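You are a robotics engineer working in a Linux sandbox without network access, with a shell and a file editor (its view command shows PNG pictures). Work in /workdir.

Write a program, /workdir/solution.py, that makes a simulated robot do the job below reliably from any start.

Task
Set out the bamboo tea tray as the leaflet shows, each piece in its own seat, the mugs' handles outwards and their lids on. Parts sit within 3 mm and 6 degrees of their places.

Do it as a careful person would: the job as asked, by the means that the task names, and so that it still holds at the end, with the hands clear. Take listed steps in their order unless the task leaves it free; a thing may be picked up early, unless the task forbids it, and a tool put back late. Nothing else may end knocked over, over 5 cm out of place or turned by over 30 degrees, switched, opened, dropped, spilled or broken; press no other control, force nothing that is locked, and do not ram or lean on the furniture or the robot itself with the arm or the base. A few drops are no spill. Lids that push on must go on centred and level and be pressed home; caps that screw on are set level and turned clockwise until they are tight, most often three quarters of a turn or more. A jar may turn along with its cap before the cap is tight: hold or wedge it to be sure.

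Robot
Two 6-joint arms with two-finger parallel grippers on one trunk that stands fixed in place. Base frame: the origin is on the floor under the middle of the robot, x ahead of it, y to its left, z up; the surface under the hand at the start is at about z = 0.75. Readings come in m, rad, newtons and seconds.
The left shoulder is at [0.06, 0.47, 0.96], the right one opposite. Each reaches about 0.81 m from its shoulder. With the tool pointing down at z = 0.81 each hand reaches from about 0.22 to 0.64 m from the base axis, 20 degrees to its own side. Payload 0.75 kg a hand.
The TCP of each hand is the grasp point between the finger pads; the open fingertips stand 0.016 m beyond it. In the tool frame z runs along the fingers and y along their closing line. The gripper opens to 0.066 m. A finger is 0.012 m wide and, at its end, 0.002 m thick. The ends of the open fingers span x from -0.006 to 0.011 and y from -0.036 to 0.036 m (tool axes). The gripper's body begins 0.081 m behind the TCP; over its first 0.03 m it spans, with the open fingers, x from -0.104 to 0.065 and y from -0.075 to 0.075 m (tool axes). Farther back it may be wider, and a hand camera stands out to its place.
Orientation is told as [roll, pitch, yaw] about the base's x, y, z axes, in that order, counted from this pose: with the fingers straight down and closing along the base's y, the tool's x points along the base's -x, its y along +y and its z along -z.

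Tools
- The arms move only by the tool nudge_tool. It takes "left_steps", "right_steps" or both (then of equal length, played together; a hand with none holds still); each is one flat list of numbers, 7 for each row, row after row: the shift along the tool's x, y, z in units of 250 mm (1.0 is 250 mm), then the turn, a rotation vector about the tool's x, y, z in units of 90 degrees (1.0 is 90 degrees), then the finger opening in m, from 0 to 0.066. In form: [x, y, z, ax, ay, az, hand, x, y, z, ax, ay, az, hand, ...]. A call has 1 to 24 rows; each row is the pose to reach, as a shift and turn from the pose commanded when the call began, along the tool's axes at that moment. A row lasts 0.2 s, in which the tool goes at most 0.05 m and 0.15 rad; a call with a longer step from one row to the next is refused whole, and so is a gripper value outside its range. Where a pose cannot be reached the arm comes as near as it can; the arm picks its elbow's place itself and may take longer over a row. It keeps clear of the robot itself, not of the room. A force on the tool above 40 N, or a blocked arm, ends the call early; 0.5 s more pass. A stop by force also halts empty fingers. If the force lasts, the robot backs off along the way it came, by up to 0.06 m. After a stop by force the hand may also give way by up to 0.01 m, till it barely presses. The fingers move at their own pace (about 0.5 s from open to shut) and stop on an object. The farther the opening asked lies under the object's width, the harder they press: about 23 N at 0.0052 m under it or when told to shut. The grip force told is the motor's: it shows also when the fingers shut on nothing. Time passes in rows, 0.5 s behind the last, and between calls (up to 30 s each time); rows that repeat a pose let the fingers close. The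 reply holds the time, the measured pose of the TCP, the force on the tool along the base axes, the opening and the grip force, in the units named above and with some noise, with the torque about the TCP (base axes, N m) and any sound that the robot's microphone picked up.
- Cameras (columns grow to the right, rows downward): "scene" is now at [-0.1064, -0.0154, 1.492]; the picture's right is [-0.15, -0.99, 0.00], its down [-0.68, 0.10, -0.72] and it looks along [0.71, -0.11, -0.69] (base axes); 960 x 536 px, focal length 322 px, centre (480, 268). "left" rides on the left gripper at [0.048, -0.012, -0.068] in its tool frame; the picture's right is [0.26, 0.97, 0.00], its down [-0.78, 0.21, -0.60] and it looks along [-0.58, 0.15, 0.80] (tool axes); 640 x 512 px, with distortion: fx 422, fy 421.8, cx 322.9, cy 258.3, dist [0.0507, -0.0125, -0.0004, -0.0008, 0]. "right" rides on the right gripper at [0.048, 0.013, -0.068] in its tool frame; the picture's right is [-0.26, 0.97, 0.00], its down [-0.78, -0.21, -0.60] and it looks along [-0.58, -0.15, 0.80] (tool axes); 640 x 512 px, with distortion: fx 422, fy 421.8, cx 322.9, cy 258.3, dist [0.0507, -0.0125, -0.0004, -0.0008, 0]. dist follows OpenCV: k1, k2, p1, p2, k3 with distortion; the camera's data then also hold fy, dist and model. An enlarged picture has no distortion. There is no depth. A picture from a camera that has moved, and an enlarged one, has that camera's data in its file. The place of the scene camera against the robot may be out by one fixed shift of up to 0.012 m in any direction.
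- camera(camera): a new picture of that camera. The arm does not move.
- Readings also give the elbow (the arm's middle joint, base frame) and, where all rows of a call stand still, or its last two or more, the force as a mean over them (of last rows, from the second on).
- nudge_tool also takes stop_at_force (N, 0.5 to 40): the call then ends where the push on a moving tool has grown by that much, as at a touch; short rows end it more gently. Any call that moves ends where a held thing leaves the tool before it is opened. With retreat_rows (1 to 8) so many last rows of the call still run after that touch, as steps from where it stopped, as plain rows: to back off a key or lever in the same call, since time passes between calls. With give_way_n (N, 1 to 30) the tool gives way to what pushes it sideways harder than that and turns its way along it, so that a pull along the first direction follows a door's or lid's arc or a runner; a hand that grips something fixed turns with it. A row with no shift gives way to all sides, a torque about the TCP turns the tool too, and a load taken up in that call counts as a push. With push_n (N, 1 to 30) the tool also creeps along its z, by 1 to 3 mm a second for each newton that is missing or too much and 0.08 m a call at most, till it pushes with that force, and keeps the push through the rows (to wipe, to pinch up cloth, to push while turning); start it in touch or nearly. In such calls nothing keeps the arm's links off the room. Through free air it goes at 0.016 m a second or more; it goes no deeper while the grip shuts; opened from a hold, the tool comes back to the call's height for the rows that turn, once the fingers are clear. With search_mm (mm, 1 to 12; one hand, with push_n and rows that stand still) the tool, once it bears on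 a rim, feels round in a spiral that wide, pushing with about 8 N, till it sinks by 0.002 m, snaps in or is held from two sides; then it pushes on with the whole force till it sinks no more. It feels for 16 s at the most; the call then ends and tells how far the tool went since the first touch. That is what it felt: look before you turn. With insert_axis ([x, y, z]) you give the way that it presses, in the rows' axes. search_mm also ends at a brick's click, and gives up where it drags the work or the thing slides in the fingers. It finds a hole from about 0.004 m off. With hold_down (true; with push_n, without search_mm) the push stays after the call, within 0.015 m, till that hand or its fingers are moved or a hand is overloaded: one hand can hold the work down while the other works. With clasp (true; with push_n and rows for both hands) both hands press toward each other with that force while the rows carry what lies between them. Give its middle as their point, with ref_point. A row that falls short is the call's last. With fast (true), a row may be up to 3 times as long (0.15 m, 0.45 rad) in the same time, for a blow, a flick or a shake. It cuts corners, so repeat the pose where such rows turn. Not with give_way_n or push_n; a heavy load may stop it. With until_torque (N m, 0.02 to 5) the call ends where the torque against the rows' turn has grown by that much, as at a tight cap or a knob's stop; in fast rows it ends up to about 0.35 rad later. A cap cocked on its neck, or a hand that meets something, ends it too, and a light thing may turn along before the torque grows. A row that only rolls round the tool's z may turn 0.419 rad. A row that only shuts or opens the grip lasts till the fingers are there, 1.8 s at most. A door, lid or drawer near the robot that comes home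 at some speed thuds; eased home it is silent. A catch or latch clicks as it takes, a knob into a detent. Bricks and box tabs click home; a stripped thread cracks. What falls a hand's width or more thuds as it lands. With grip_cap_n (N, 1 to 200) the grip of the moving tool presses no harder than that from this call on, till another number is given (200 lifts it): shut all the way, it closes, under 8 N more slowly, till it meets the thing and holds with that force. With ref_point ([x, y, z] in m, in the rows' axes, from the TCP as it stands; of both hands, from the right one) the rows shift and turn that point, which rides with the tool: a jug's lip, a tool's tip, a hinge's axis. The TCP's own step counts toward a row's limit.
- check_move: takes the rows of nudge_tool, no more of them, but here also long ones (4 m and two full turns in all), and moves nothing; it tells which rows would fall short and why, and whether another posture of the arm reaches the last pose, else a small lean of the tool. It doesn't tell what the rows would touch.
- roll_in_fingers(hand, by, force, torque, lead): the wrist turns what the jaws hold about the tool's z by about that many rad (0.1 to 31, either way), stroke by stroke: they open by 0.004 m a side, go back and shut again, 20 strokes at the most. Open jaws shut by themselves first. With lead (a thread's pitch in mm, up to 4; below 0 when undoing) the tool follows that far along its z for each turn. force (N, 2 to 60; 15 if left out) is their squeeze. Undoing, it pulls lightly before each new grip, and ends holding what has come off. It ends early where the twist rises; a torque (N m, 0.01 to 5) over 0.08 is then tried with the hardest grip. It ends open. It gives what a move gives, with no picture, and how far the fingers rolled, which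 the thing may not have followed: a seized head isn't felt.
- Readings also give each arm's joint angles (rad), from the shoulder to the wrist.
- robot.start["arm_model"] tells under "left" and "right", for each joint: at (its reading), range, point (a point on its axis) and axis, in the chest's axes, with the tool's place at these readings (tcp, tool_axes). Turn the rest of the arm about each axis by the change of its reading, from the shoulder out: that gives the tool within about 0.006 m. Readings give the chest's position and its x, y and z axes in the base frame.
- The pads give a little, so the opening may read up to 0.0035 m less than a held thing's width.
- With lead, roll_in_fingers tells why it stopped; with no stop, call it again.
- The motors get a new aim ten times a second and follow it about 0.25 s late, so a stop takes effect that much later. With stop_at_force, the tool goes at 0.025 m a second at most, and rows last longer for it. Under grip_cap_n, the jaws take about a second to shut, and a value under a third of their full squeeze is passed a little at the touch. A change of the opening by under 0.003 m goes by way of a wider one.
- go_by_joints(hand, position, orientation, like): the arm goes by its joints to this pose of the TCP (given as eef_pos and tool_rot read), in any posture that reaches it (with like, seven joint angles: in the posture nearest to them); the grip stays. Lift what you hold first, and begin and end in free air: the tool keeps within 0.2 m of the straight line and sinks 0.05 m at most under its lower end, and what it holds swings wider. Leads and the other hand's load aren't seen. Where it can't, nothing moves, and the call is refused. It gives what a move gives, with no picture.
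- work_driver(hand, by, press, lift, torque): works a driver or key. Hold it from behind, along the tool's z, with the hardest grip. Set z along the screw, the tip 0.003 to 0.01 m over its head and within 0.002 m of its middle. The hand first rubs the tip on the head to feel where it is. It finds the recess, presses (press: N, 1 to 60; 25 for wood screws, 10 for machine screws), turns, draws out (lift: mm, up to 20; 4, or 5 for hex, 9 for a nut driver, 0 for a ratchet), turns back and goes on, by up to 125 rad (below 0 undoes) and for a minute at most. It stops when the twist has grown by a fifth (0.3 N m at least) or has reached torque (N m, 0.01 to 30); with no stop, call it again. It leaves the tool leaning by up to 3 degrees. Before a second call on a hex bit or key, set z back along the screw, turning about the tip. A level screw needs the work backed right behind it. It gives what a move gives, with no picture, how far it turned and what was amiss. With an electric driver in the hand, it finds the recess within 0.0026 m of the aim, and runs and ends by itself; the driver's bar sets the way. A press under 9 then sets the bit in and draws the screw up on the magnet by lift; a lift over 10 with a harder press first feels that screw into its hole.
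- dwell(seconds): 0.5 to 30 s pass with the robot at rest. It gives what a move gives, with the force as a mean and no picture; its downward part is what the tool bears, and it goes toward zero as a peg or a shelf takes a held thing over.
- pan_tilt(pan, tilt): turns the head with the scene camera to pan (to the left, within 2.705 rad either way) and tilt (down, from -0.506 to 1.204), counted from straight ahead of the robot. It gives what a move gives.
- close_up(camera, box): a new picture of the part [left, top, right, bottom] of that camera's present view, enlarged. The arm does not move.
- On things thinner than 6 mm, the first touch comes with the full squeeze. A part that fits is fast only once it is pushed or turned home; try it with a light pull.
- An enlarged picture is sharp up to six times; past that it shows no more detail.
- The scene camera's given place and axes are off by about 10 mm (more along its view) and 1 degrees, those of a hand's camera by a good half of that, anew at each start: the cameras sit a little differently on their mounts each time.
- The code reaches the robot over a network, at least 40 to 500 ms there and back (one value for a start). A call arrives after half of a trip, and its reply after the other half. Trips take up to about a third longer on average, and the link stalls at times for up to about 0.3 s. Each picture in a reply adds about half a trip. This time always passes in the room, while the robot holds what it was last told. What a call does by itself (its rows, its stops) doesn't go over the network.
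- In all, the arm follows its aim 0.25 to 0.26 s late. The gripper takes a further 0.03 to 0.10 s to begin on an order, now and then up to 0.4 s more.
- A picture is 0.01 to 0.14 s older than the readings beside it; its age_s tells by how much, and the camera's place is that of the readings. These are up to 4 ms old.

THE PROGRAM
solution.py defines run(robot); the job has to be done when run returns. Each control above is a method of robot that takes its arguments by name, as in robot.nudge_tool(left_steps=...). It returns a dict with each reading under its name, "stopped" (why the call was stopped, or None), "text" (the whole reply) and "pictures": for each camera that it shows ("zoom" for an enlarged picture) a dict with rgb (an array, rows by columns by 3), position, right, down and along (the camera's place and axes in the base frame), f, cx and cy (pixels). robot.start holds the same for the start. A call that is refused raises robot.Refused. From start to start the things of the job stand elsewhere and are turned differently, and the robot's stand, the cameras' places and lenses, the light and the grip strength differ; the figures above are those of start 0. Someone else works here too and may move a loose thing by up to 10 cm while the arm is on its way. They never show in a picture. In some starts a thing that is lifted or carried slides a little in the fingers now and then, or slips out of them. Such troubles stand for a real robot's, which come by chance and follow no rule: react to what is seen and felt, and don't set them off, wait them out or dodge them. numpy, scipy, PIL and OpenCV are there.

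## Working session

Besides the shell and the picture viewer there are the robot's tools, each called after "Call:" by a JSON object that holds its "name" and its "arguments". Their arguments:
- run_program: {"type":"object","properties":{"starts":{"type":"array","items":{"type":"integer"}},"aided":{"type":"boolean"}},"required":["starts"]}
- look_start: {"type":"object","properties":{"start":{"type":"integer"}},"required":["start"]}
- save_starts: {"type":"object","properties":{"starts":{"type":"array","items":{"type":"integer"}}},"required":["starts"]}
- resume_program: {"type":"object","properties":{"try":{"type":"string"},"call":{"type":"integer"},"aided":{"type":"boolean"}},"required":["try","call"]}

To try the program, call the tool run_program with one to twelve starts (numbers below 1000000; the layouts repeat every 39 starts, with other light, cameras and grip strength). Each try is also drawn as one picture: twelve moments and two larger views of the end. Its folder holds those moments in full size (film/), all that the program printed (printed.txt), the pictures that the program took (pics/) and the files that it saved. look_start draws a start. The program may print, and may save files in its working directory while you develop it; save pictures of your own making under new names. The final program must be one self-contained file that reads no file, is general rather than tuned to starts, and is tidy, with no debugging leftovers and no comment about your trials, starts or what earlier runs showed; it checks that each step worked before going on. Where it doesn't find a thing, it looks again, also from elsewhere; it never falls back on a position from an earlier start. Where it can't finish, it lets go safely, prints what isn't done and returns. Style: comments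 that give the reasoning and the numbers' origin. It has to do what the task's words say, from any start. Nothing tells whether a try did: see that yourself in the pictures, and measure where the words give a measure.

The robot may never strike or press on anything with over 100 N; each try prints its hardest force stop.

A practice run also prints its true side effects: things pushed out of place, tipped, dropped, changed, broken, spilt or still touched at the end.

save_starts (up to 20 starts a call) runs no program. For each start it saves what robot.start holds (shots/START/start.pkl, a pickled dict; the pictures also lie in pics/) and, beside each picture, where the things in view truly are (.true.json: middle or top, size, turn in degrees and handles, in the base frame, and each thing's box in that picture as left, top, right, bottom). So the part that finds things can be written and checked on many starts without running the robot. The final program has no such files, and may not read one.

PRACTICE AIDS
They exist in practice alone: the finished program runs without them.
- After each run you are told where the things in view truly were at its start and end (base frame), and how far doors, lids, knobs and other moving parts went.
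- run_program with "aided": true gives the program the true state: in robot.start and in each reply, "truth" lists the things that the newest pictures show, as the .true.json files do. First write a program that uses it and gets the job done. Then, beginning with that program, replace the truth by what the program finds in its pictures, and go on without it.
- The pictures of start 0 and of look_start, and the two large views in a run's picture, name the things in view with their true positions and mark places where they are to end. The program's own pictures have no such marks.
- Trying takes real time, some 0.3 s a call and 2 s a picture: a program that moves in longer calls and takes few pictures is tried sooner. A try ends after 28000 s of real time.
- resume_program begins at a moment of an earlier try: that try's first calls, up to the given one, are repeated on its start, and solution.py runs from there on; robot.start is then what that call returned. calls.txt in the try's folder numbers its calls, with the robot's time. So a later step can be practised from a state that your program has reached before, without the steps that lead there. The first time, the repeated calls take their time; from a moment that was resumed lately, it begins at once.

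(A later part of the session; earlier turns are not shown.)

```bash
cd /workdir && cat src/n_carry.py
```

```text
# --------------------------------------------------------------------------
# Handling one piece.
# --------------------------------------------------------------------------

class Rethink(Exception):
    """Nothing is amiss, but a closer look has outdated the plan."""


class Carry:
    HOVER = 22 * MM  # over a piece or a rim, before a look has refined the estimate

    def __init__(self, moves, eyes, route):
        self.moves, self.eyes, self.scene = moves, eyes, eyes.scene
        self.piece, self.seat, self.watcher = route.piece, route.seat, None
        self.inside = False  # whether the piece may be between its seat's walls

    def run(self, leg):
        """Picks the piece up and sets it down; a grip that turns out otherwise gets a new route."""
        if not self.moves.arms[leg.side].held:
            self.pick(leg)
        for _ in range(6):
            try:
                if leg.taker:
                    self.pass_over(leg)
                    leg = leg.taker
                return self.put_down(leg)
            except Rethink:
                leg = Route(self.scene, self.piece, self.seat, self.moves.rng).first_leg()
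                if not leg:
                    break
        raise Trouble(f"the {self.piece.name} cannot be set down as it is held")

    def way_out(self, pose, tool, width):
        """The direction in which open fingers leave the piece: out of a hollow, else upward."""
        if width < 7 * MM and self.piece.name in ("mug", "organiser"):
            return pose[:3, 2]
        return unit(Z - tool[2, 1] * tool[:3, 1])

    def above(self, pose, tool, width):
        """Two tool poses on the way to a grip: clear of the piece's top, and just short of it."""
        near = shifted(tool, 16 * MM * self.way_out(pose, tool, width))
        top = apply(pose, self.piece.kind.skin)[:, 2].max()
        return shifted(near, max(top + self.HOVER - apply(near, PAD)[2], 8 * MM) * Z), near

    def gripped_now(self, leg):
        """The pose in which a leg's grip will hold the piece, by the latest estimate."""
        now = self.piece.kind.aligned(self.piece.pose, leg.origin)
        if np.linalg.norm(now[:3, 3] - leg.origin[:3, 3]) > 8 * MM or turn_angle(now, leg.origin) > 0.2:
            raise Rethink
        return now @ inv(leg.origin) @ leg.gripped

    def close_on(self, arm, leg, pose):
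        """Shuts the fingers and checks by their width that they hold the piece."""
        piece = self.piece
        arm.set_fingers(0)
        if not max(leg.width - 6 * MM, 0.2 * MM) < arm.width < leg.width + 3 * MM:
            piece.misses += 1
            piece.loosen(piece.slack(4 * DEG, 4 * MM))
            raise Trouble(f"the {arm.side} hand missed the {piece.name}")
        arm.held, arm.held_width, arm.linkage.load = piece, arm.width, piece.kind.mass
        piece.handled, piece.toppled = True, False
        across = arm.pose[:3, 1]  # the pads have centred it between them
        piece.put(shifted(pose, -across * (across @ arm.miss(pose @ leg.grip))),
                  piece.slack(1 * DEG, 0.3 * MM), arm.linkage)
        piece.loosen(piece.nudge(1.6))

    def pick(self, leg):
        arm, piece = self.moves.arms[leg.side], self.piece
        piece.tried_grips.append(leg.grip)
        self.moves.make_way_for(arm, piece.middle)
        arm.opening = leg.first_opening
        self.moves.travel(arm, self.above(leg.gripped, leg.gripped @ leg.grip, leg.width)[0])
        if not self.eyes.glance():
            raise Trouble("something has been moved")
        view = arm.view()
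        if self.scene.observe(view).get(piece) is not None and not self.scene.refind(view, piece):
            raise Trouble(f"the {piece.name} is not where it was")
        if self.seat.holds(piece):
            raise Rethink
        pose = self.gripped_now(leg)
        hover, near = self.above(pose, pose @ leg.grip, leg.width)
        arm.glide([hover, near], Arm.APPROACH)
        try:
            if self.eyes.check(arm, piece, closely=False) is False:
                raise Trouble(f"the {piece.name} is not where it was")
            pose = self.gripped_now(leg)
        except Rethink:
            arm.glide([hover], Arm.APPROACH)
            raise
        tool = pose @ leg.grip
        arm.reach_in(self.above(pose, tool, leg.width)[1], tool)
        fast = self.scene.is_held_fast(piece)
        self.close_on(arm, leg, pose)
        arm.glide([shifted(arm.pose, (36 if fast else 20) * MM * Z)], 2 * Arm.CREEP, free=False)

    def grip_now(self, arm, leg):
        """The tool's pose in the held piece's frame, by the latest estimate."""
        return inv(self.piece.kind.aligned(self.piece.pose, arm.pose @ inv(leg.grip))) @ arm.pose

    def check_grip(self, arm, leg):
        """A route's margins cover a grip that is off by a few degrees and millimetres."""
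        if self.eyes.check(arm, self.piece, True, self.watcher) is False:
            raise Trouble(f"the {self.piece.name} is not in the {arm.side} hand as thought")
        grip = self.grip_now(arm, leg)
        if (turn_angle(grip, leg.grip) > 5 * DEG
                or np.linalg.norm(apply(grip, PAD) - apply(leg.grip, PAD)) > 3 * MM):
            tool = self.tool_at(arm, leg, leg.drop)[None]
            if leg.taker or np.isinf(effort(arm.side, tool, self.seat.depth + 15 * MM)
                                     + Terrain(self.scene, [self.piece]).crowding(arm.side, tool, leg.opening)):
                raise Rethink

    def pass_over(self, leg):
        take = leg.taker
        giver, taker = self.moves.arms[leg.side], self.moves.arms[take.side]
        self.watcher = None
        self.moves.make_way_for(giver, leg.target[:3, 3])
        self.moves.travel(giver, leg.target @ leg.grip)
        self.check_grip(giver, leg)
        giver.glide([leg.target @ self.grip_now(giver, leg)], Arm.APPROACH)
        taker.opening = take.opening
        self.piece.tried_grips.append(take.grip)
        try:
            for back in (0.1, 0.035, 0.015, 0):
                tool = self.gripped_now(take) @ take.grip @ pose_of(pos=-back * Z)
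                if back == 0.1:
                    self.moves.travel(taker, tool)
                    continue
                taker.glide([tool], Arm.APPROACH if back else Arm.CREEP * 2)
                giver.view()
                if back:
                    self.eyes.check(taker, self.piece, closely=back > 0.02)
            taker.settle(tool, 1 * MM)
            self.close_on(taker, take, self.gripped_now(take))
        except (Trouble, Rethink):
            self.withdraw(taker, take)
            raise Rethink from None
        self.withdraw(giver, leg)

    def withdraw(self, arm, leg):
        """Takes one hand away from a piece that the other holds."""
        arm.let_go(leg.opening + 4 * MM)
        if not self.moves.is_parked(arm):
            arm.glide([arm.pose @ pose_of(pos=-0.06 * Z)], Arm.APPROACH)
            self.moves.park(arm)

    def target(self, leg):
        return self.seat.kind.aligned(self.seat.aim(), leg.target) if leg.seated else leg.target

    def tool_at(self, arm, leg, height, aside=0.0):
        """Where the hand has to be for the piece to be so high over its target.

        Between a seat's walls little of it shows, and a turn would lever the seat up.  So
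        there a look may shift it by 1.5 mm and turn it by 1.5 degrees at most.
        """
        pose, grip = shifted(self.target(leg), height * Z + aside), self.grip_now(arm, leg)
        if self.inside:
            now = arm.pose @ inv(grip)
            way = pose[:3, 3] - now[:3, 3]
            excess = max(np.linalg.norm(way[:2]) / (1.5 * MM), turn_angle(now, pose) / (1.5 * DEG), 1)
            pose = between(shifted(now, way[2] * Z), pose, 1 / excess)
        return pose @ grip

    def height(self, leg):
        """How high the piece's foot is over its target; a caught, tilted one counts by its high end."""
        skin = self.piece.kind.skin
        rise = (skin[skin[:, 2] < 0.5 * MM] @ self.piece.pose[2, :3]).max()
        return self.piece.pose[2, 3] - self.target(leg)[2, 3] + max(rise - 1.2 * MM, 0)

    def stroke(self, arm, leg, goal, aside=0.0):
        """Lowers the piece to a height, and looks how far it has come; else the hand's place tells."""
        arm.glide([self.tool_at(arm, leg, goal, aside)], Arm.CREEP, free=False)
        self.inside = self.piece.lodged = True
        self.piece.loosen(self.piece.nudge(0.5))
        self.seat.carrier().loosen(self.seat.carrier().nudge(0.3))
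        self.eyes.check(arm, self.piece, False, self.watcher)
        return self.height(leg)

    def descend(self, arm, leg, rim, aside):
        """Lowers the piece past a rim, and on for as long as it follows; returns its height."""
        goal, needed, home = rim - 4 * MM, rim - 2.2 * MM, leg.drop + 2 * MM
        while True:
            height = self.stroke(arm, leg, goal if goal > home else leg.drop, aside)
            if not home < height < needed:
                break
            goal, needed, aside = height - 11 * MM, height - min(5 * MM, 0.3 * (height - leg.drop)), 0.0
        if home < height < min(home + 2.5 * MM, rim - 1.5 * MM):  # the joints' friction leaves as much
            height = self.stroke(arm, leg, leg.drop - 2 * MM)
        return height

    def insert(self, arm, leg):
        """Lowers the piece into its seat in short strokes, each checked by a look.

        The hand scatters by half a millimetre, about as much as the tightest seats allow.
        A stroke that a rim stops presses with a few newtons only, and is tried anew, aimed against
        the way it drifted.  After the third the aim spirals outward, in case the estimate is off.
        A piece that comes down off the middle of a roomy seat is lifted and set anew.
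        """
        seat, piece = self.seat, self.piece
        rim, height, drift = seat.depth, seat.depth, np.zeros(3)
        for attempt in range(20):
            aside = 0.3 * MM * np.sqrt(max(attempt - 2, 0)) * turn(2.4 * attempt * Z)[0] - drift
            if attempt:
                arm.glide([shifted(arm.pose, max(rim + 6 * MM - height, 0) * Z)], 1.5 * Arm.CREEP, free=False)
                self.inside = piece.lodged = rim < seat.depth
            arm.glide([self.tool_at(arm, leg, rim + 4 * MM, aside)], 1.5 * Arm.CREEP, free=not self.inside)
            if attempt % 6 == 5:
                self.check_grip(arm, leg)
            else:
                self.eyes.check(arm, piece, attempt % 3 == 0, self.watcher)
            arm.settle(self.tool_at(arm, leg, rim + 3 * MM, aside), seat.slack,
                       apply(inv(arm.pose), piece.pose[:3, 3]), 2 if self.inside else 4)
            height = self.descend(arm, leg, rim, aside)
            strayed = (piece.pose - self.target(leg))[:3, 3] * [1, 1, 0]
            # Far out, the arm's sag eats up the last millimetres; well within the rim it may drop these.
            down = height - leg.drop <= np.clip(seat.depth - 3.5 * MM, 2 * MM, min(2 + 0.4 * attempt, 4) * MM)
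            if down and (np.linalg.norm(strayed) < seat.within + 0.2 * MM * attempt or attempt > 4):
                return
            if height > seat.depth - 2.2 * MM:  # it met the rim after 0.6 of the stroke
                drift = (drift + 0.6 * np.clip(strayed - aside, -2.5 * MM, 2.5 * MM)) / 2
            # A piece that is stopped farther down is tried from there, and every third time from the top.
            rim = height if height < seat.depth - 8 * MM and (down or attempt % 3 != 1) else seat.depth
        raise Trouble(f"the {piece.name} does not go into its seat")

    def put_down(self, leg):
        """Lowers the piece into its seat or onto a spot, and draws the open hand clear."""
        arm, piece = self.moves.arms[leg.side], self.piece
        carrier, depth = (self.seat.carrier(), self.seat.depth) if leg.seated else (None, 0.0)
        self.moves.make_way_for(arm, leg.target[:3, 3])
        self.moves.travel(arm, self.tool_at(arm, leg, depth + self.HOVER))
        self.watcher = None
        if leg.seated:
            lower = piece.kind.skin[piece.kind.skin[:, 2] < 14 * MM]
            self.watcher = self.moves.post_watcher(
                arm, self.tool_at(arm, leg, depth),
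                apply(shifted(leg.target, (depth + 2 * MM) * Z), lower[::len(lower) // 16 + 1]))
        self.check_grip(arm, leg)
        if not leg.seated:
            arm.glide([self.tool_at(arm, leg, height) for height in (8 * MM, 0)], Arm.CREEP, free=False)
        elif carrier.misses > 1:
            raise Trouble(f"the {carrier.name} is not where it was")
        else:
            self.insert(arm, leg)
        pose = shifted(piece.pose, (self.target(leg)[2, 3] - piece.pose[2, 3]) * Z)
        arm.let_go(leg.opening)
        piece.put(pose, piece.slack(2 * DEG, np.array([1.2, 1.2, 1.2 + 0.3 * leg.drop / MM]) * MM),
                  carrier, arm.linkage)
        arm.glide(self.above(pose, arm.pose, leg.width)[::-1], Arm.APPROACH, free=False)
        if self.eyes.check(arm, piece, True, self.watcher) is False and not self.moves.look_for(piece):
            piece.forget()
            raise Trouble(f"the {piece.name} did not stay where it was put")
        if not leg.seated:
            piece.tried_grips.clear()
```

View /workdir/runs/024_start78/film.png

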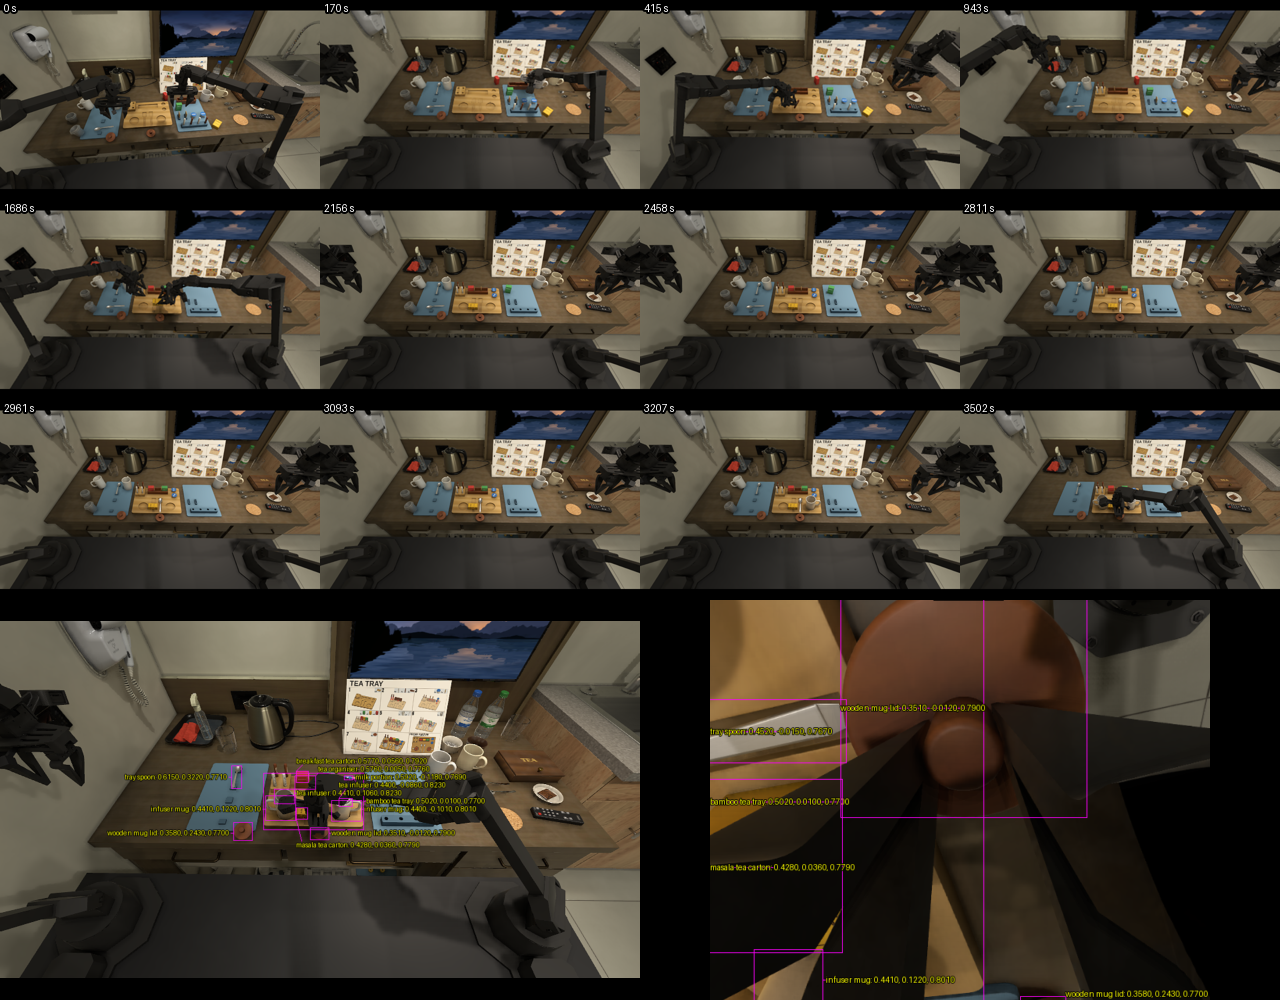

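```bash
cd /workdir && grep -h -o "" /dev/null; for f in runs/0*_start*/log.txt; do grep -E "(CARRY|new leg).*carton.*HAND" $f | sed "s|^|$f |" | cut -c1-260; done | sed -E 's/pad\[[^]]*\]//g' | head -n 60; sed -n 855,896p runs/024_start78/calls.txt | cut -c1-200
```

```text
runs/024_start78/log.txt 1450.3 c855 CARRY yellow carton [ 399.6 -473.   763.5] tilt 90 seat [0. 0. 4.] right cost 7.4 w43  lean 40>40 HAND left cost 0.0 w43  lean 30>59 seat drop 22 cpu 110
runs/024_start78/log.txt 1636.9 c972 CARRY yellow carton [395.1   1.5 907.5] tilt 92 seat [0. 0. 4.] right cost 9.1 w34  lean 40>40 HAND left cost 0.0 w43  lean 32>60 seat drop 22 cpu 129
855 1450.3 s camera
856 1456.0 s nudge_tool
857 1459.4 s nudge_tool
858 1459.5 s close_up
859 1459.8 s camera
860 1462.3 s nudge_tool
861 1462.4 s camera
862 1465.9 s nudge_tool
863 1467.1 s nudge_tool
864 1470.5 s nudge_tool
865 1476.0 s nudge_tool
866 1480.4 s nudge_tool
867 1484.9 s nudge_tool
868 1487.5 s nudge_tool
869 1487.6 s camera
870 1487.9 s close_up
871 1491.1 s nudge_tool
872 1491.2 s camera
873 1491.4 s close_up
874 1493.4 s nudge_tool
875 1496.6 s nudge_tool
876 1498.8 s nudge_tool
877 1501.6 s nudge_tool
878 1501.7 s camera
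879 1501.9 s camera
880 1502.1 s close_up
881 1504.3 s nudge_tool
882 1504.4 s camera
883 1504.5 s camera
884 1507.1 s nudge_tool
885 1507.2 s camera
886 1508.9 s nudge_tool
887 1510.6 s nudge_tool
888 1511.8 s nudge_tool
889 1514.4 s nudge_tool
890 1518.0 s nudge_tool
891 1520.0 s nudge_tool
892 1520.8 s go_by_joints
893 1524.3 s nudge_tool
894 1524.4 s camera
895 1524.7 s close_up
896 1527.8 s nudge_tool
```

```bash
cd /workdir && cat src/i_arm.py
```

```text
# --------------------------------------------------------------------------
# Moving an arm.  Paths are laid out in joint readings, and each joint is aimed
# beyond its goal by as much as weight and friction will hold it back.
# --------------------------------------------------------------------------

class Trouble(Exception):
    """A step did not go as planned; the scene has to be looked at anew."""


class Lag:
    """How far each joint comes to rest from its aim: a sag, less a band along the way it moved.

    Both grow with the weight's torque.  The usual values (mrad, and mrad per N m) are from
    stepping each joint to and fro; they are refined after every move through free air.
    """

    USUAL = np.array([[0, 0, 2.5, 0], [1.1, 3.28, 8, 1.55], [-2, 2.4, 3, 1.8],
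                      [0, 10, 3, 5], [-1, 9, 3.5, 5], [0, 20, 4.5, 0]]) * 1e-3
    SPREAD = 0.2 * np.abs(USUAL) + [1e-3, 0, 3e-4, 0]
    DRIFT = np.array([0.2, 0.7, 0.5, 0.3, 0.3, 0.3]) * 1e-3  # what the model misses, per 0.2 rad
    SCATTER = np.array([1.5, 2, 4.5, 3, 4, 4]) * 1e-3  # of the same move, made many times

    def __init__(self):
        self.values = self.USUAL.copy()
        self.cov = self.SPREAD[:, None] ** 2 * np.eye(4)

    @staticmethod
    def terms(torques, ways):
        return np.column_stack([np.ones(6), torques, -ways, -ways * np.abs(torques)])

    def at(self, torques, ways):
        return np.sum(self.terms(torques, ways) * self.values, axis=1)

    def learn(self, torques, ways, lag, travel):
        """Takes in a move, unless it ended so far from all that is expected that something held it up."""
        expected = np.sum(self.terms(torques, ways) * [self.values, self.USUAL], axis=2)
        if np.any(np.abs(ways * (lag - expected)).min(axis=0) > 0.008 + 3 * self.SCATTER):
            return
        self.cov[:, [0, 2], [0, 2]] += self.DRIFT[:, None] ** 2 * min(travel / 0.2 + 0.1, 2)
        terms = self.terms(torques, ways) * np.abs(ways)[:, None]
        carried = np.einsum("jab,jb->ja", self.cov, terms)
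        gain = carried / (np.sum(carried * terms, axis=1) + self.SCATTER ** 2)[:, None]
        self.values += gain * np.clip(lag - self.at(torques, ways), -0.01, 0.01)[:, None]
        self.cov -= gain[:, :, None] * carried[:, None]


class Discord:
    """How far the tool's place by a hand's picture lies from its place by the readings.

    That is about a millimetre, fixed in the base frame.  The camera's mount is taken from one such
    pair and so has it too, but in the tool's frame.  Both parts are fitted by least squares.
    """

    def __init__(self, pose):
        self.sums = 0.1 * np.eye(6, 7)  # a pair scatters by 0.3 mm, each part by 1 mm
        self.learn(pose, pose)

    @staticmethod
    def terms(pose):
        return np.hstack([np.eye(3), pose[:3, :3]])

    def at(self, pose):
        return self.terms(pose) @ np.linalg.solve(self.sums[:, :6], self.sums[:, 6])

    def learn(self, pictured, read):
        terms, gap = self.terms(read), (pictured - read)[:3, 3]
        if np.linalg.norm(gap) < 3.5 * MM:  # else the arm has moved in between
            self.sums += terms.T @ np.column_stack([terms, gap])


def read_joints(reading, side):
    """Joint angles from both readings, whose noise (0.6 mrad; 1 mrad and 0.3 mm) is independent."""
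    joints = np.array(reading[side + "_joint angles"])[[0, 1, 3, 4, 5, 6]] * READING_SIGN[side]
    return blended(side, joints, read_pose(reading, side), np.repeat([1e-3, 0.3 * MM], 3))


def blended(side, joints, pose, noise):
    tool, axes, places = chain(side, joints)
    slopes = np.linalg.solve(twist_map(tool), joint_twists(axes, places)) / noise[:, None]
    miss = six_of(inv(tool) @ pose) / noise
    return joints + np.linalg.solve(slopes.T @ slopes + np.eye(6) / 6e-4 ** 2, slopes.T @ miss)


@functools.lru_cache(maxsize=8)
def finger_mesh(opening):
    return Mesh(both_fingers(finger_patches(), opening))


@functools.lru_cache(maxsize=8)
def finger_root_mesh(opening):
    """The roots are rounded along x, which shows this close to the lens."""
    (low_x, inner, low_z), (high_x, outer, high_z) = FINGER_ROOT
    outline = oblong((low_x + high_x) / 2, (low_z + high_z) / 2, high_x - low_x, high_z - low_z, 9.9)
    return Mesh(both_fingers(lofted([np.insert(outline, 1, y, axis=1) for y in (outer, inner)], BLACK),
                             opening))


class Arm:
    # Joint changes that move the fingertips by under 0.2 mm are not worth the friction's scatter.
    DEADBAND = np.array([0.4, 0.6, 0.5, 1.2, 1.0, 2.0]) * 1e-3
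    TRAVEL, APPROACH, CREEP = 30 * MM, 10 * MM, 2.5 * MM  # per row of 0.2 s

    def __init__(self, robot, belief, side):
        self.robot, self.side = robot, side
        self.linkage = Linkage(belief, side, read_joints(robot.start, side))
        self.mount = inv(chain(side, self.joints)[0]) @ told_pose(robot.start["pictures"][side])
        self.camera = Camera(belief)
        self.camera.put(self.pose @ self.mount, spreads(0.6 * DEG, [4 * MM, 4 * MM, 8 * MM]),
                        self.linkage)
        self.wide = View(robot.start["pictures"][side], self.camera)
        self.lag, self.discord = Lag(), Discord(self.pose)
        self.just_read = False  # whether the joints are as a reply told them, not as a picture did
        self.aim = self.joints  # what the motors were last told, as joint angles
        self.opening = self.width = WIDE_OPEN  # as asked, and as read
        self.held, self.held_width = None, 0.0
        self.time = 0.0

    @property
    def joints(self):
        return self.linkage.joints

    @property
    def pose(self):
        return self.linkage.pose

    def fingers(self):
        return Body(finger_mesh(round(max(self.width, 0), 4)), self.pose)

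    def veils(self):
        """The arm's parts, as far as they hide things."""
        parts = [Body(HANDS[self.side], self.pose, True),
                 Body(finger_root_mesh(round(self.width, 3)), self.pose, True)]
        for start, end in zip(self.linkage.places[1:3], self.linkage.places[2:4]):
            parts.append(Body(LIMB, pose_of(upright_turn(unit(end - start)).T, start), True))
        return parts + [self.fingers()]

    def read(self, reply):
        self.linkage.note(read_joints(reply, self.side))
        self.width, self.time, self.just_read = reply[self.side + "_width"], reply["time"], True

    def view(self, point=None):
        """A picture from the hand, enlarged to some 0.25 m about a point if one is given.

        Its told place is the arm's freshest and finest reading.
        """
        if point is None:
            picture = self.robot.camera(camera=self.side)["pictures"][self.side]
        else:
            focal = np.clip(self.wide.local(point)[2] * self.wide.size[0] / 0.25, 500, 1900)
            box = self.wide.box_about(point, focal)
            picture = self.robot.close_up(camera=self.side, box=box)["pictures"]["zoom"]
        told = told_pose(picture) @ inv(self.mount)
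        if self.just_read:
            self.discord.learn(told, chain(self.side, self.joints)[0])
        told, self.just_read = shifted(told, -self.discord.at(told)), False
        self.linkage.note(blended(self.side, self.joints, told, np.repeat([1e-4, 0.03 * MM], 3)))
        return View(picture, self.camera)

    def jump(self, joints):
        """Goes through free air by the robot's own path, after which the aim is exactly known."""
        pose = chain(self.side, joints)[0]
        angles = Rotation.from_matrix(pose[:3, :3] @ FINGERS_DOWN).as_euler("xyz")
        reply = self.robot.go_by_joints(
            hand=self.side, position=pose[:3, 3].tolist(), orientation=angles.tolist(),
            like=np.insert(joints * READING_SIGN[self.side], 2, 0).tolist())
        self.aim = joints
        self.read(reply)

    def hop(self):
        """Makes the aim known without going far: the shoulder rises by about as much as it sags."""
        with contextlib.suppress(self.robot.Refused):
            self.jump(self.joints - [0, 0.03, 0, 0, 0, 0])

    def play(self, aims):
        """Sends aims as rows, cut so that none passes the limits of 0.05 m and 0.15 rad."""
        poses, rows, aims = [chain(self.side, self.aim)[0]], [], list(np.clip(aims, *JOINT_RANGE))
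        for start, end in zip([self.aim] + aims, aims):
            pose = chain(self.side, end)[0]
            parts = int(max(np.linalg.norm(pose[:3, 3] - poses[-1][:3, 3]) / 0.046,
                            turn_angle(pose, poses[-1]) / 0.135)) + 1
            rows += list(np.linspace(start, end, parts + 1)[1:])
            poses.append(pose)
        while rows:
            back = inv(chain(self.side, self.aim)[0])
            steps = [six_of(back @ chain(self.side, row)[0]) for row in rows[:24]]
            steps = list(itertools.takewhile(lambda step: np.linalg.norm(step[:3]) < 1.5, steps))
            numbers = [float(number) for step in steps for number in
                       (*step[3:] / 0.25, *step[:3] / (np.pi / 2), self.opening)]
            try:
                reply = self.robot.nudge_tool(**{self.side + "_steps": numbers})
            except self.robot.Refused as refusal:
                raise Trouble(str(refusal)) from None
            self.aim, rows = rows[len(steps) - 1], rows[len(steps):]
            self.read(reply)
            # Beyond its sag, the hand trails by some 25 mm at most.  A stop moves the aim to the hand.
            sagged = self.aim + self.lag.at(self.linkage.torques, np.zeros(6))
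            trail = six_of(inv(chain(self.side, sagged)[0]) @ chain(self.side, self.joints)[0])
            if reply["stopped"] or np.linalg.norm(trail / np.repeat([0.2, 45 * MM], 3)) > 1:
                self.aim = self.joints
                raise Trouble(reply["stopped"] or f"the {self.side} arm did not follow")
        if self.has_lost_it():
            raise Trouble(f"the {self.held.name} left the {self.side} hand")

    def has_lost_it(self):
        """A piece that swivels between the pads changes their width too, but not by so much."""
        return self.held and self.width < min(0.4 * self.held_width, self.held_width - 1 * MM)

    def aim_for(self, joints, ways):
        return joints - self.lag.at(weight_torques(*chain(self.side, joints), self.linkage.load), ways)

    def move(self, path, pace, free=True):
        """Passes through some joint readings, and comes to rest on the last.

        A joint that is left straining creeps on for seconds, so the last row takes the strain off.
        """
        points = [self.joints]
        for end in path:
            a, b = chain(self.side, points[-1])[0], chain(self.side, end)[0]
            parts = max(np.linalg.norm(b[:3, 3] - a[:3, 3]) / pace,
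                        max(turn_angle(a, b), np.abs(end - points[-1]).max()) / (4 * pace))
            if pace > self.APPROACH:  # with the elbow nearly straight, haste reads as a force of 40 N
                parts /= np.clip(min(end[2], points[-1][2]) - STRAIGHT_ELBOW, 0.58, 1) ** 2
            marks = np.linspace(0, 1, int(parts + 0.9) + 1)[1:]
            if pace > self.APPROACH and len(marks):  # ease out, lest the arm cut the corner
                marks = np.append(marks[:-1], 1 - np.array([0.35, 0.08, 0]) / len(marks))
            points += [points[-1] + mark * (end - points[-1]) for mark in marks]
        points = np.array(points + [path[-1]])
        moving = np.ptp(points, axis=0) > self.DEADBAND
        ways, aims = np.zeros(6), []
        for start, end in zip(points, points[1:]):
            ways = np.where(np.abs(end - start) > 1e-5, np.sign(end - start), ways) * moving
            if not aims and pace <= self.APPROACH:
                aims.append(self.aim_for(start, ways))
            aims.append(self.aim_for(end, ways))
        self.play(aims + aims[-1:] + [self.aim_for(path[-1], np.zeros(6))])
        if free and np.array_equal(np.clip(aims[-1], *JOINT_RANGE), aims[-1]):
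            self.lag.learn(self.linkage.torques, ways, self.joints - aims[-1],
                           np.ptp(points, axis=0).max())

    def glide(self, poses, pace, free=True):
        """Takes the hand along straight lines through some true poses."""
        path, last = [], self.pose
        for pose in poses:
            parts = int(np.linalg.norm(pose[:3, 3] - last[:3, 3]) / min(pace, 15 * MM)
                        + turn_angle(pose, last) / 0.1) + 1
            path += [self.linkage.readings_for(between(last, pose, (k + 1) / parts))[0]
                     for k in range(parts)]
            last = pose
        self.move(path, pace, free)

    def miss(self, pose, point=PAD):
        """From where a point of the hand is to where it would be at a pose."""
        return apply(pose, point) - apply(self.pose, point)

    def settle(self, pose, within, point=PAD, rounds=4):
        """Corrects in small steps till a point of the hand is sideways close enough to its place."""
        for _ in range(rounds):
            miss = self.miss(pose, point)
            if np.linalg.norm(miss[:2]) > within or abs(miss[2]) > 1.3 * MM:
                self.glide([pose], self.APPROACH)

    def reach_in(self, near, pose):
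        """Brings the open fingers about a thing, without pressing on if one lands on it."""
        self.settle(near, 1.2 * MM, rounds=2)
        self.glide([pose], 1.5 * self.CREEP, free=False)
        if np.linalg.norm(self.miss(pose)) > 6 * MM:
            raise Trouble(f"the {self.side} hand was held up")
        self.settle(pose, 1.2 * MM, rounds=2)

    def set_fingers(self, opening):
        """Shutting fingers may draw a piece out of the other hand; that stops the call, but they go on."""
        self.opening, aim = float(np.clip(opening, 0, WIDE_OPEN)), self.aim
        try:
            self.play([aim] * 2)
        except Trouble as trouble:
            if f"({other_side(self.side)} hand)" not in str(trouble):
                raise
            self.aim = aim
            self.play([aim] * 2)

    def let_go(self, opening):
        self.held, self.linkage.load = None, 0.0
        self.set_fingers(opening)
```

```bash
cd /workdir && grep -E "CARRY .*HAND" runs/0*_start*/log.txt | sed -E 's/.*CARRY ([a-z ]+) \[.*/\1/' | sort | uniq -c; grep -E "CARRY [a-z]+ carton .*tilt (8|9)[0-9]" runs/0*_start*/log.txt | grep -v 024_start78 | sed -E 's/pad\[[^]]*\]//g' | cut -c1-220; grep -E "NOTE (ends|upended)" runs/0*_start*/log.txt | cut -c1-120; grep -il "broken" runs/0*/* -r --include=*.txt | head
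```

```text
     66 coffee stick
     43 divider
     13 mug
     20 organiser
      2 spoon
     30 sugar stick
      2 yellow carton
runs/015_start0/log.txt:1733.2 c927 CARRY yellow carton [ 407.  -468.3  763.7] tilt 90 seat [0. 0. 4.] right cost 7.8 w43  lean 30>60 relay [454.2  17.8 766.1] cpu 295
runs/015_start18/log.txt:1296.3 c762 CARRY yellow carton [278.   12.7 784.6] tilt 90 seat [0. 0. 4.] right cost 3.0 w27  lean 30>60 seat drop 0 cpu 215
runs/015_start18/log.txt:1388.8 c817 CARRY yellow carton [595.8 -82.3 766.6] tilt 89 seat [0. 0. 4.] right cost 2.7 w27  lean 49>40 seat drop 0 cpu 234
runs/015_start18/log.txt:1400.6 c821 CARRY yellow carton [591.4 -76.7 769.6] tilt 91 seat [0. 0. 4.] right cost 2.7 w27  lean 51>40 seat drop 0 cpu 236
runs/016_start0/log.txt:1357.4 c753 CARRY yellow carton [ 399.7 -473.3  763.5] tilt 90 seat [0. 0. 4.] right cost 3.4 w43  lean 30>60 seat drop 22 cpu 170
runs/015_start0/log.txt: 794.2 c459 NOTE upended sugar stick
runs/018_start21/log.txt: 961.6 c547 NOTE ends milk 0.49 
runs/018_start21/log.txt: 968.2 c549 NOTE ends milk 0.25 
runs/018_start21/log.txt: 972.5 c551 NOTE ends milk 0.26 
runs/018_start25/log.txt:1675.6 c836 NOTE ends mug 0.36 
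runs/018_start25/log.txt:1683.6 c838 NOTE ends mug 0.31 
runs/018_start25/log.txt:1688.7 c840 NOTE ends mug 0.28 
runs/020_start23/log.txt:1155.9 c604 NOTE ends milk 0.35 
runs/020_start23/log.txt:1162.4 c606 NOTE ends milk 0.36 
runs/020_start23/log.txt:1169.9 c608 NOTE ends milk 0.45 
runs/020_start34/log.txt: 823.1 c488 NOTE ends milk 0.32 
runs/020_start34/log.txt: 826.5 c490 NOTE ends milk 0.34 
runs/020_start34/log.txt: 831.0 c492 NOTE ends milk 0.21 
runs/023_start53/log.txt:1365.0 c767 NOTE ends mug 0.10 
runs/023_start53/log.txt:1370.0 c769 NOTE ends mug 0.03 
runs/023_start53/log.txt:1377.0 c771 NOTE ends mug 0.15 
runs/023_start53/log.txt:1720.5 c928 NOTE ends mug 0.27 
runs/023_start53/log.txt:1724.4 c930 NOTE ends mug 0.25 
runs/023_start53/log.txt:1728.8 c932 NOTE ends mug 0.30 
runs/023_start53/log.txt:3208.9 c1643 NOTE ends mug -0.05 
runs/023_start53/log.txt:3213.8 c1645 NOTE ends mug 0.11 
runs/023_start53/log.txt:3219.1 c1647 NOTE ends mug 0.23 
runs/023_start76/log.txt:1143.7 c590 NOTE ends milk 0.45 
runs/023_start76/log.txt:1147.6 c592 NOTE ends milk 0.49 
runs/023_start76/log.txt:1151.6 c594 NOTE ends milk 0.32 
runs/024_start51/log.txt: 646.7 c322 NOTE ends divider -0.05 
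runs/024_start51/log.txt: 651.2 c324 NOTE ends divider -0.01 
runs/024_start78/log.txt:1442.4 c851 NOTE ends yellow carton 0.05 
runs/024_start78/log.txt:1446.3 c853 NOTE ends yellow carton 0.02 
runs/024_start78/log.txt:1450.3 c855 NOTE ends yellow carton -0.00 
runs/024_start78/log.txt:1813.1 c1081 NOTE upended yellow carton
runs/024_start78/log.txt:1820.0 c1084 NOTE ends yellow carton -0.01 
runs/024_start78/log.txt:2858.9 c1621 NOTE upended yellow carton
runs/024_start92/log.txt:1453.9 c846 NOTE ends mug 0.13 
runs/024_start92/log.txt:1457.2 c848 NOTE ends mug 0.27 
runs/024_start92/log.txt:1465.4 c851 NOTE ends mug 0.05 
runs/024_start92/log.txt:1601.2 c910 NOTE ends mug 0.24 
runs/024_start92/log.txt:1605.4 c912 NOTE ends mug 0.22 
runs/024_start92/log.txt:1613.8 c915 NOTE ends mug 0.24 
```

```bash
cd /workdir && cat src/o_job.py
```

```text
# --------------------------------------------------------------------------
# The job.
# --------------------------------------------------------------------------

def leaflet(tray):
    """The seats in the leaflet's order.  Within its steps those come first that others would bar."""
    organiser = Seat("organiser", tray, (*ORGANISER_POCKET, 6), 10, 0.6)
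    sticks = [Seat("coffee stick" if x > 70 else "sugar stick", tray, (x, y, 17), 23, 0.7, (0, 8))
              for x, y in STICK_HOLES]
    dividers = [Seat("divider", organiser, (-0.3, y, 4), 36, 0.4, (0, 8, 16)) for y in DIVIDER_GROOVES]
    milk = [Seat("milk", tray, (x, y, 6), 10, 0.9) for x, y in MILK_POCKETS]
    cartons = [Seat(colour + " carton", organiser, (0, y, 4), 52, 0.7, (0, 8, 15, 22))
               for colour, y in (("red", 50), ("yellow", 0), ("green", -50))]
    spoons = [Seat("spoon", tray, (-50, y, 11), 8, 0.9, within=1.9) for y in SPOON_GROOVES]
    mugs = [Seat("mug", tray, (x, y, 8), 8, 0.7, within=1.2) for x, y in MUG_POCKETS[::-1]]
    infusers = [Seat("infuser", mug, (0, 0, 33), 52, 0.7, within=1.1) for mug in mugs]
    lids = [Seat("lid", infuser, (0, 0, 59), 5, 0.6, within=1.2) for infuser in infusers]
    return [[organiser], sticks, dividers, milk, cartons, spoons, mugs, infusers, lids]


class Job:
    TRIES = 18  # for each seat; a route with relays takes up to three, and a search counts as much
    TIME = 8000  # seconds, some four times what the job takes
    PULL = 40 * MM  # of the 50 mm by which a thing may end out of place

    def __init__(self, robot):
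        self.scene, self.rng = Scene(), np.random.default_rng(0)
        self.arms = self.scene.arms = [Arm(robot, self.scene.belief, side) for side in SIDES]
        self.eyes, self.moves = Eyes(robot, self.scene), Moves(robot, self.scene, self.rng)
        self.steps = leaflet(self.scene.tray)
        self.seats = [seat for step in self.steps for seat in step]
        self.tries = collections.Counter()
        self.slid = 0.0  # how far along x the hands have moved the tray

    def attempt(self, action, *args):
        """Does something, and tells whether that went without trouble."""
        try:
            action(*args)
        except Rethink:
            pass
        except Exception:  # besides Trouble, a picture or a plan may leave nothing to reckon with
            self.recover()
            return False
        return True

    def begin(self):
        for arm in self.arms:
            self.moves.resync(arm)
        self.eyes.open()
        self.eyes.survey()
        pixel = self.eyes.wide.pixels(self.scene.home)
        for arm in self.arms:
            self.attempt(self.moves.calibrate, arm)
        self.scene.home = self.eyes.wide.on_level(pixel, TABLE_Z)  # the hands have told where the camera is
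        self.recover()

    def tray_shift(self, seats):
        """How far along x the tray has to go before some seats are filled.

        Beyond x = 0.47 its far row is near the end of the arms' reach, and beyond 0.52 out of it.
        So it is drawn nearer.  If that takes more than PULL, it goes back once that row is filled.
        """
        x = self.scene.tray.pose[0, 3]
        berth, far_row = x - self.slid, seats[0].kind.name not in ("spoon", "mug", "infuser", "lid")
        goal = min(max(berth - self.PULL, 0.44) if berth > 0.47 else berth, 0.5 if far_row else 0.58)
        back = not far_row and self.slid < -self.PULL - 7 * MM
        return goal - x if goal < x - 8 * MM or back and goal > x + 7 * MM else 0.0

    def bring_tray(self, shift):
        """Slides the tray, or first carries off a piece that lies in its way.

        On a short pull such a piece is only touched so low that it slides along; a long one
        would push it off the counter.
        """
        tray = self.scene.tray
        start, goal = tray.pose[0, 3], shifted(tray.pose, shift * X)
        short = max(start - self.scene.home[0] + self.PULL + 8 * MM, 0)
        barring = [piece for piece in self.scene.pieces
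                   if piece.known and piece.parent is None and not piece.kind.is_slim
                   and distances(tray.kind.solids, apply(inv(goal) @ piece.pose, piece.kind.skin)).min() < 4 * MM]
        if barring and not -short < shift < 0:
            found = self.route_aside(barring, Aside(apply(tray.pose, np.sign(shift) * 0.17 * X), 0.22))
            if found:
                if self.carry(*found):
                    self.recover()
                return
            shift = -short if shift < 0 else 0.0
        if abs(shift) > 6 * MM:
            self.attempt(self.slide_tray, shift)
            self.slid += np.clip(tray.pose[0, 3] - start, *sorted((0, 1.2 * shift)))

    def slide_tray(self, shift):
        """Pinches the tray by the rib between the spoons' grooves, and moves it along x."""
        tray, terrain = self.scene.tray, Terrain(self.scene)
        grips = grips_of(tray.kind).shunning(tray.tried_grips)
        tools = tray.pose @ grips.poses
        costs = np.array([effort(side, tools, 40 * MM) + effort(side, shifted(tools, shift * X), 40 * MM)
                          + terrain.crowding(side, tools, grips.openings[0]) + grips.costs for side in SIDES])
        if not np.isfinite(costs.min()):
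            return
        side, index = np.unravel_index(np.argmin(costs), costs.shape)
        arm, grip = self.arms[side], grips.poses[index]

        def check(place):
            if self.eyes.check(arm, tray) is False or np.linalg.norm(tray.pose[:3, 3] - place) > 15 * MM:
                raise Trouble("the tray is not where it should be")

        place = tray.pose[:3, 3].copy()
        self.moves.make_way_for(arm, tray.middle)
        arm.opening = grips.openings[index]
        self.moves.travel(arm, shifted(tray.pose @ grip, 40 * MM * Z))
        if not self.eyes.glance():
            raise Trouble("something has been moved")
        check(place)
        arm.glide([shifted(tray.pose @ grip, 12 * MM * Z)], Arm.APPROACH)
        check(place)
        tray.tried_grips.append(grip)
        arm.reach_in(shifted(tray.pose @ grip, 10 * MM * Z), tray.pose @ grip)
        arm.set_fingers(0)
        if arm.width < grips.widths[index] - 6 * MM:
            raise Trouble(f"the {arm.side} hand missed the tray")
        start = arm.pose
        arm.glide([shifted(start, shift * X)], Arm.CREEP, free=False)
        # The tray's friction holds the hand back by some millimetres; they are asked for once more.
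        behind = np.clip(shift - (arm.pose - start)[0, 3], -8 * MM, 8 * MM)
        arm.glide([shifted(start, (shift + 0.7 * behind) * X)], Arm.CREEP, free=False)
        tray.local = shifted(tray.local, (arm.pose - start)[:3, 3] * [1, 1, 0])
        tray.loosen(tray.nudge(5.0))
        arm.let_go(grips.openings[index])
        arm.glide([shifted(arm.pose, 30 * MM * Z)], Arm.APPROACH)
        check(place + shift * X)
        tray.tried_grips.clear()
        self.recover()

    def review(self):
        """Notes which seats are filled."""
        for seat in self.seats:
            piece = seat.piece
            if not (piece and piece.lodged and seat.carrier() and not seat.is_open()):
                seat.piece = next(filter(seat.holds, self.scene.pieces), None)
                if piece:
                    piece.lodged = False
            if seat.piece:
                seat.lodge()

    def loose(self, kind):
        seated = [seat.piece for seat in self.seats]
        return [piece for piece in self.scene.pieces if piece.kind is kind and piece not in seated]

    def next_route(self, seats):
        """The cheapest route of a loose piece to the first of some seats that has one.

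        Of two like pieces, the one that is left over has to get to the other seat, so that counts too.
        """
        held = [arm.held for arm in self.arms if arm.held]

        def routes_to(seat):
            routes = [Route(self.scene, piece, seat, self.rng) for piece in self.loose(seat.kind)
                      if piece.known and (piece in held if held else piece.merit >= SURE and not piece.toppled)]
            return [(route, leg) for route in routes for leg in [route.first_leg()] if leg]

        for seat in seats:
            found = routes_to(seat)
            if found:
                rest = [pair for twin in seats if twin.kind is seat.kind and twin is not seat and len(found) > 1
                        for pair in routes_to(twin)]
                costs = [leg.cost + min([30] + [then.cost for other, then in rest if other.piece is not route.piece])
                         for route, leg in found]
                return found[np.argmin(costs)]
        return None

    def clearing_route(self, seats):
        """The route aside of a piece that bars another's way; that of a later step may leave its seat."""
        scene = self.scene
        kept = [seat.piece for seat in self.seats[:self.seats.index(seats[-1])]]
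        for seat, piece in ((seat, piece) for seat in seats for piece in self.loose(seat.kind) if piece.known):
            ends = np.array([piece.middle, seat.pose()[:3, 3]])
            gaps = {other: distances(other.kind.solids, apply(inv(other.pose), ends)).min()
                    for other in scene.pieces
                    if other.known and other is not piece and other not in kept and not other.kind.is_slim}
            near = sorted((other for other in gaps if gaps[other] < 0.13), key=gaps.get)
            if not near or not Route(scene, piece, seat, self.rng, near).first_leg():
                continue
            for other in near[::-1]:  # those stay that do no harm
                fewer = [each for each in near if each is not other]
                if fewer and Route(scene, piece, seat, self.rng, fewer).first_leg():
                    near = fewer
            found = self.route_aside(sorted(near, key=lambda each: -each.middle[2]), Aside(piece.middle))
            if found:
                return found
        return None

    def uncovering_route(self, seats):
        """The route aside of a piece that may hide one that no look has found; tall and far ones hide most."""
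        if all(piece.known for seat in seats for piece in self.loose(seat.kind)):
            return None
        shadows = {piece: (piece.middle[2] - TABLE_Z) * piece.kind.girth * piece.middle[0]
                   for piece in self.scene.pieces
                   if piece.known and not (piece.handled or piece.lodged or piece.kind.is_slim)}
        return self.route_aside(sorted(shadows, key=shadows.get, reverse=True))

    def route_aside(self, pieces, aside=None):
        """The route of the first of some pieces that can be taken aside; by default, from where it is."""
        for piece in pieces:
            route = Route(self.scene, piece, aside or Aside(piece.middle), self.rng)
            leg = route.first_leg()
            if leg:
                return route, leg
        return None

    def set_down(self, arm):
        """Lowers what a hand holds onto a low and roomy spot near it, just as it hangs, and lets go."""
        count, terrain, hand = 1500, Terrain(self.scene, [arm.held]), hand_points(arm.side, round(arm.width, 2))
        skin = apply(inv(arm.pose) @ arm.held.pose, arm.held.kind.skin)
        shifts = self.rng.normal(0, 0.14, (count, 3)) * [1, 1, 0]
        tools = shifted(np.tile(arm.pose, (count, 1, 1)), shifts)
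        tools[:, :3, :3] = about(2, self.rng.uniform(-0.6, 0.6, count)) @ arm.pose[:3, :3]
        room = terrain.headroom(tools, np.vstack([skin, hand[::4]]))
        tools[:, 2, 3] -= room[:, 2] - 2 * MM
        fall = spread_over(tools, skin)[..., 2].min(axis=1) - TABLE_Z
        cost = (effort(arm.side, tools, 40 * MM) + 5 * np.linalg.norm(shifts, axis=1) + fall / (4 * MM)
                + 2 * (room[:, 4] < room[:, 2] - 3 * MM) + 10 * self.scene.brink(tools[:, :3, 3]))
        cost[~self.scene.open_ground.ravel()[terrain.cells(tools[:, :3, 3])]] = np.inf
        if not np.isfinite(cost.min()):
            return
        tool = tools[np.argmin(cost)]
        self.moves.make_way_for(arm, tool[:3, 3])
        self.moves.travel(arm, shifted(tool, 30 * MM * Z))
        # It may not hang as thought, so the hand goes down till it is held up, by some 10 N at most.
        for _ in range(14):
            goal = shifted(arm.pose, -8 * MM * Z)
            if terrain.headroom(goal[None], hand)[0, 2] < 0:
                break
            arm.glide([goal], 1.5 * Arm.CREEP, free=False)
            if arm.miss(goal)[2] < -4.5 * MM:
                break
        self.release(arm)

    @staticmethod
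    def release(arm):
        if arm.held:
            arm.held.forget()
        arm.let_go(arm.width + 2 * FINGER_GAP)

    def back_off(self, arm):
        """Lifts a hand clear of the deepest seat, and parks it unless it still holds a piece."""
        if arm.has_lost_it() or not arm.held and not arm.opening:
            self.release(arm)
        if not self.moves.is_parked(arm):
            arm.move(hoisted(arm, arm.pose, min(arm.pose[2, 3] + 0.06, 0.92)), Arm.APPROACH, free=False)
        if not arm.held:
            return self.moves.park(arm)
        arm.held.loosen(arm.held.nudge(3.0))
        arm.hop()
        if self.eyes.check(arm, arm.held) is False:
            self.set_down(arm)
            self.moves.park(arm)

    def recover(self):
        """After trouble: backs both hands off and looks at everything anew."""
        for arm in sorted(self.arms, key=lambda arm: bool(arm.held)):
            for _ in range(3):
                with contextlib.suppress(Trouble):
                    self.back_off(arm)
                    break
        self.eyes.survey()

    def empty_hands(self):
        for arm in self.arms:
            if arm.held:
                self.attempt(self.set_down, arm)
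        self.recover()

    def carry(self, route, leg):
        for seat in self.seats:
            if seat.piece is route.piece:
                seat.piece = None
        if self.attempt(Carry(self.moves, self.eyes, route).run, leg):
            return True
        route.piece.tried_grips.append(leg.grip)
        if route.holder:  # twice in trouble with the same hold
            self.empty_hands()
        return False

    def advance(self, seats):
        """Takes one step toward filling one of some seats."""
        empty = not any(arm.held for arm in self.arms)
        shift, slide = self.tray_shift(seats), (self.scene.tray, seats[0].kind)
        if empty and shift and self.tries[slide] < 6:
            self.tries[slide] += 1
            return self.bring_tray(shift)
        if empty and any(seat.carrier().misses > 1 for seat in seats):
            self.tries.update(seats)
            if self.attempt(self.inspect) and not all(seat.carrier() for seat in seats):
                return
        found = self.next_route(seats)
        if not found and empty and self.tries[seats[0]] >= 3:  # not before a look from close by
            found = self.clearing_route(seats) or self.uncovering_route(seats)
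        if not found:
            self.tries.update(3 * seats)
            self.empty_hands()
            wanted = [(seat, piece) for seat in seats for piece in self.loose(seat.kind)]
            if not any(self.moves.seek_in(seat, piece) for seat, piece in wanted
                       if piece.handled and not piece.known):
                self.attempt(self.moves.hunt, list(dict.fromkeys(piece for _, piece in wanted)))
            return
        route, leg = found
        self.tries[route.seat if route.seat in seats else seats[0]] += 1
        # What a piece hid may show now; a mug's handle shows best with the arms out of the way.
        if self.carry(route, leg) and (route.seat not in seats or route.seat.is_open()):
            self.recover()

    def work(self):
        """Fills the seats in the leaflet's order, as far as they can be filled."""
        while max(arm.time for arm in self.arms) < self.TIME:
            self.review()
            wanted = [[seat for seat in step
                       if not seat.piece and seat.carrier() and self.tries[seat] < self.TRIES]
                      for step in self.steps]
            seats = next(filter(None, wanted), None)
            if not seats:
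                return
            if not self.attempt(self.advance, seats):
                self.tries.update(3 * seats)

    def inspect(self):
        """Looks over the tray from all sides, and gives up the pieces that most looks miss in their seats."""
        votes = collections.Counter()
        filled = [seat for seat in self.seats if seat.piece and not self.scene.is_covered(seat.piece)]
        for x, y in ((70, 127), (75, 30), (75, -35), (60, -128), (-62, -96), (-50, 0), (-62, 96)):
            view = self.moves.vantage(apply(self.scene.tray.pose, np.array([x, y, 40]) * MM), self.arms)
            if view:
                for seat in filled:
                    seat.piece.misses = 0
                    seat.piece.loosen(seat.piece.nudge(1.0))
                verdicts = self.scene.observe(view)
                for seat in filled:
                    if verdicts.get(seat.piece) or seat.piece.misses:
                        votes[seat] += 1 if verdicts[seat.piece] and seat.holds(seat.piece) else -1
                        seat.lodge()
        for seat in filled:
            if votes[seat] < -1:
                for piece in self.scene.pieces:
                    if piece.parent is seat.piece:
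                        piece.put(piece.pose, piece.nudge(2.0), beside=self.scene.tray)
                seat.piece.forget()
                seat.piece = None
        self.recover()
        self.review()

    def finish(self):
        """Leaves the hands empty and clear, and tells what is not done."""
        if any(arm.held for arm in self.arms):
            self.empty_hands()
        for arm in self.arms:
            if not self.moves.is_parked(arm):
                self.attempt(self.moves.park, arm)
        self.review()
        for seat in self.seats:
            if not seat.piece:
                print(f"Not done: one {seat.kind.name} is not in its seat.")


def run(robot):
    job = Job(robot)
    try:
        job.begin()
        for _ in range(3):
            job.work()
            if job.attempt(job.inspect) and all(seat.piece for seat in job.seats):
                break
            job.tries.clear()
    except Trouble as trouble:
        print(f"Stopped: {trouble}.")
    finally:
        job.finish()
```

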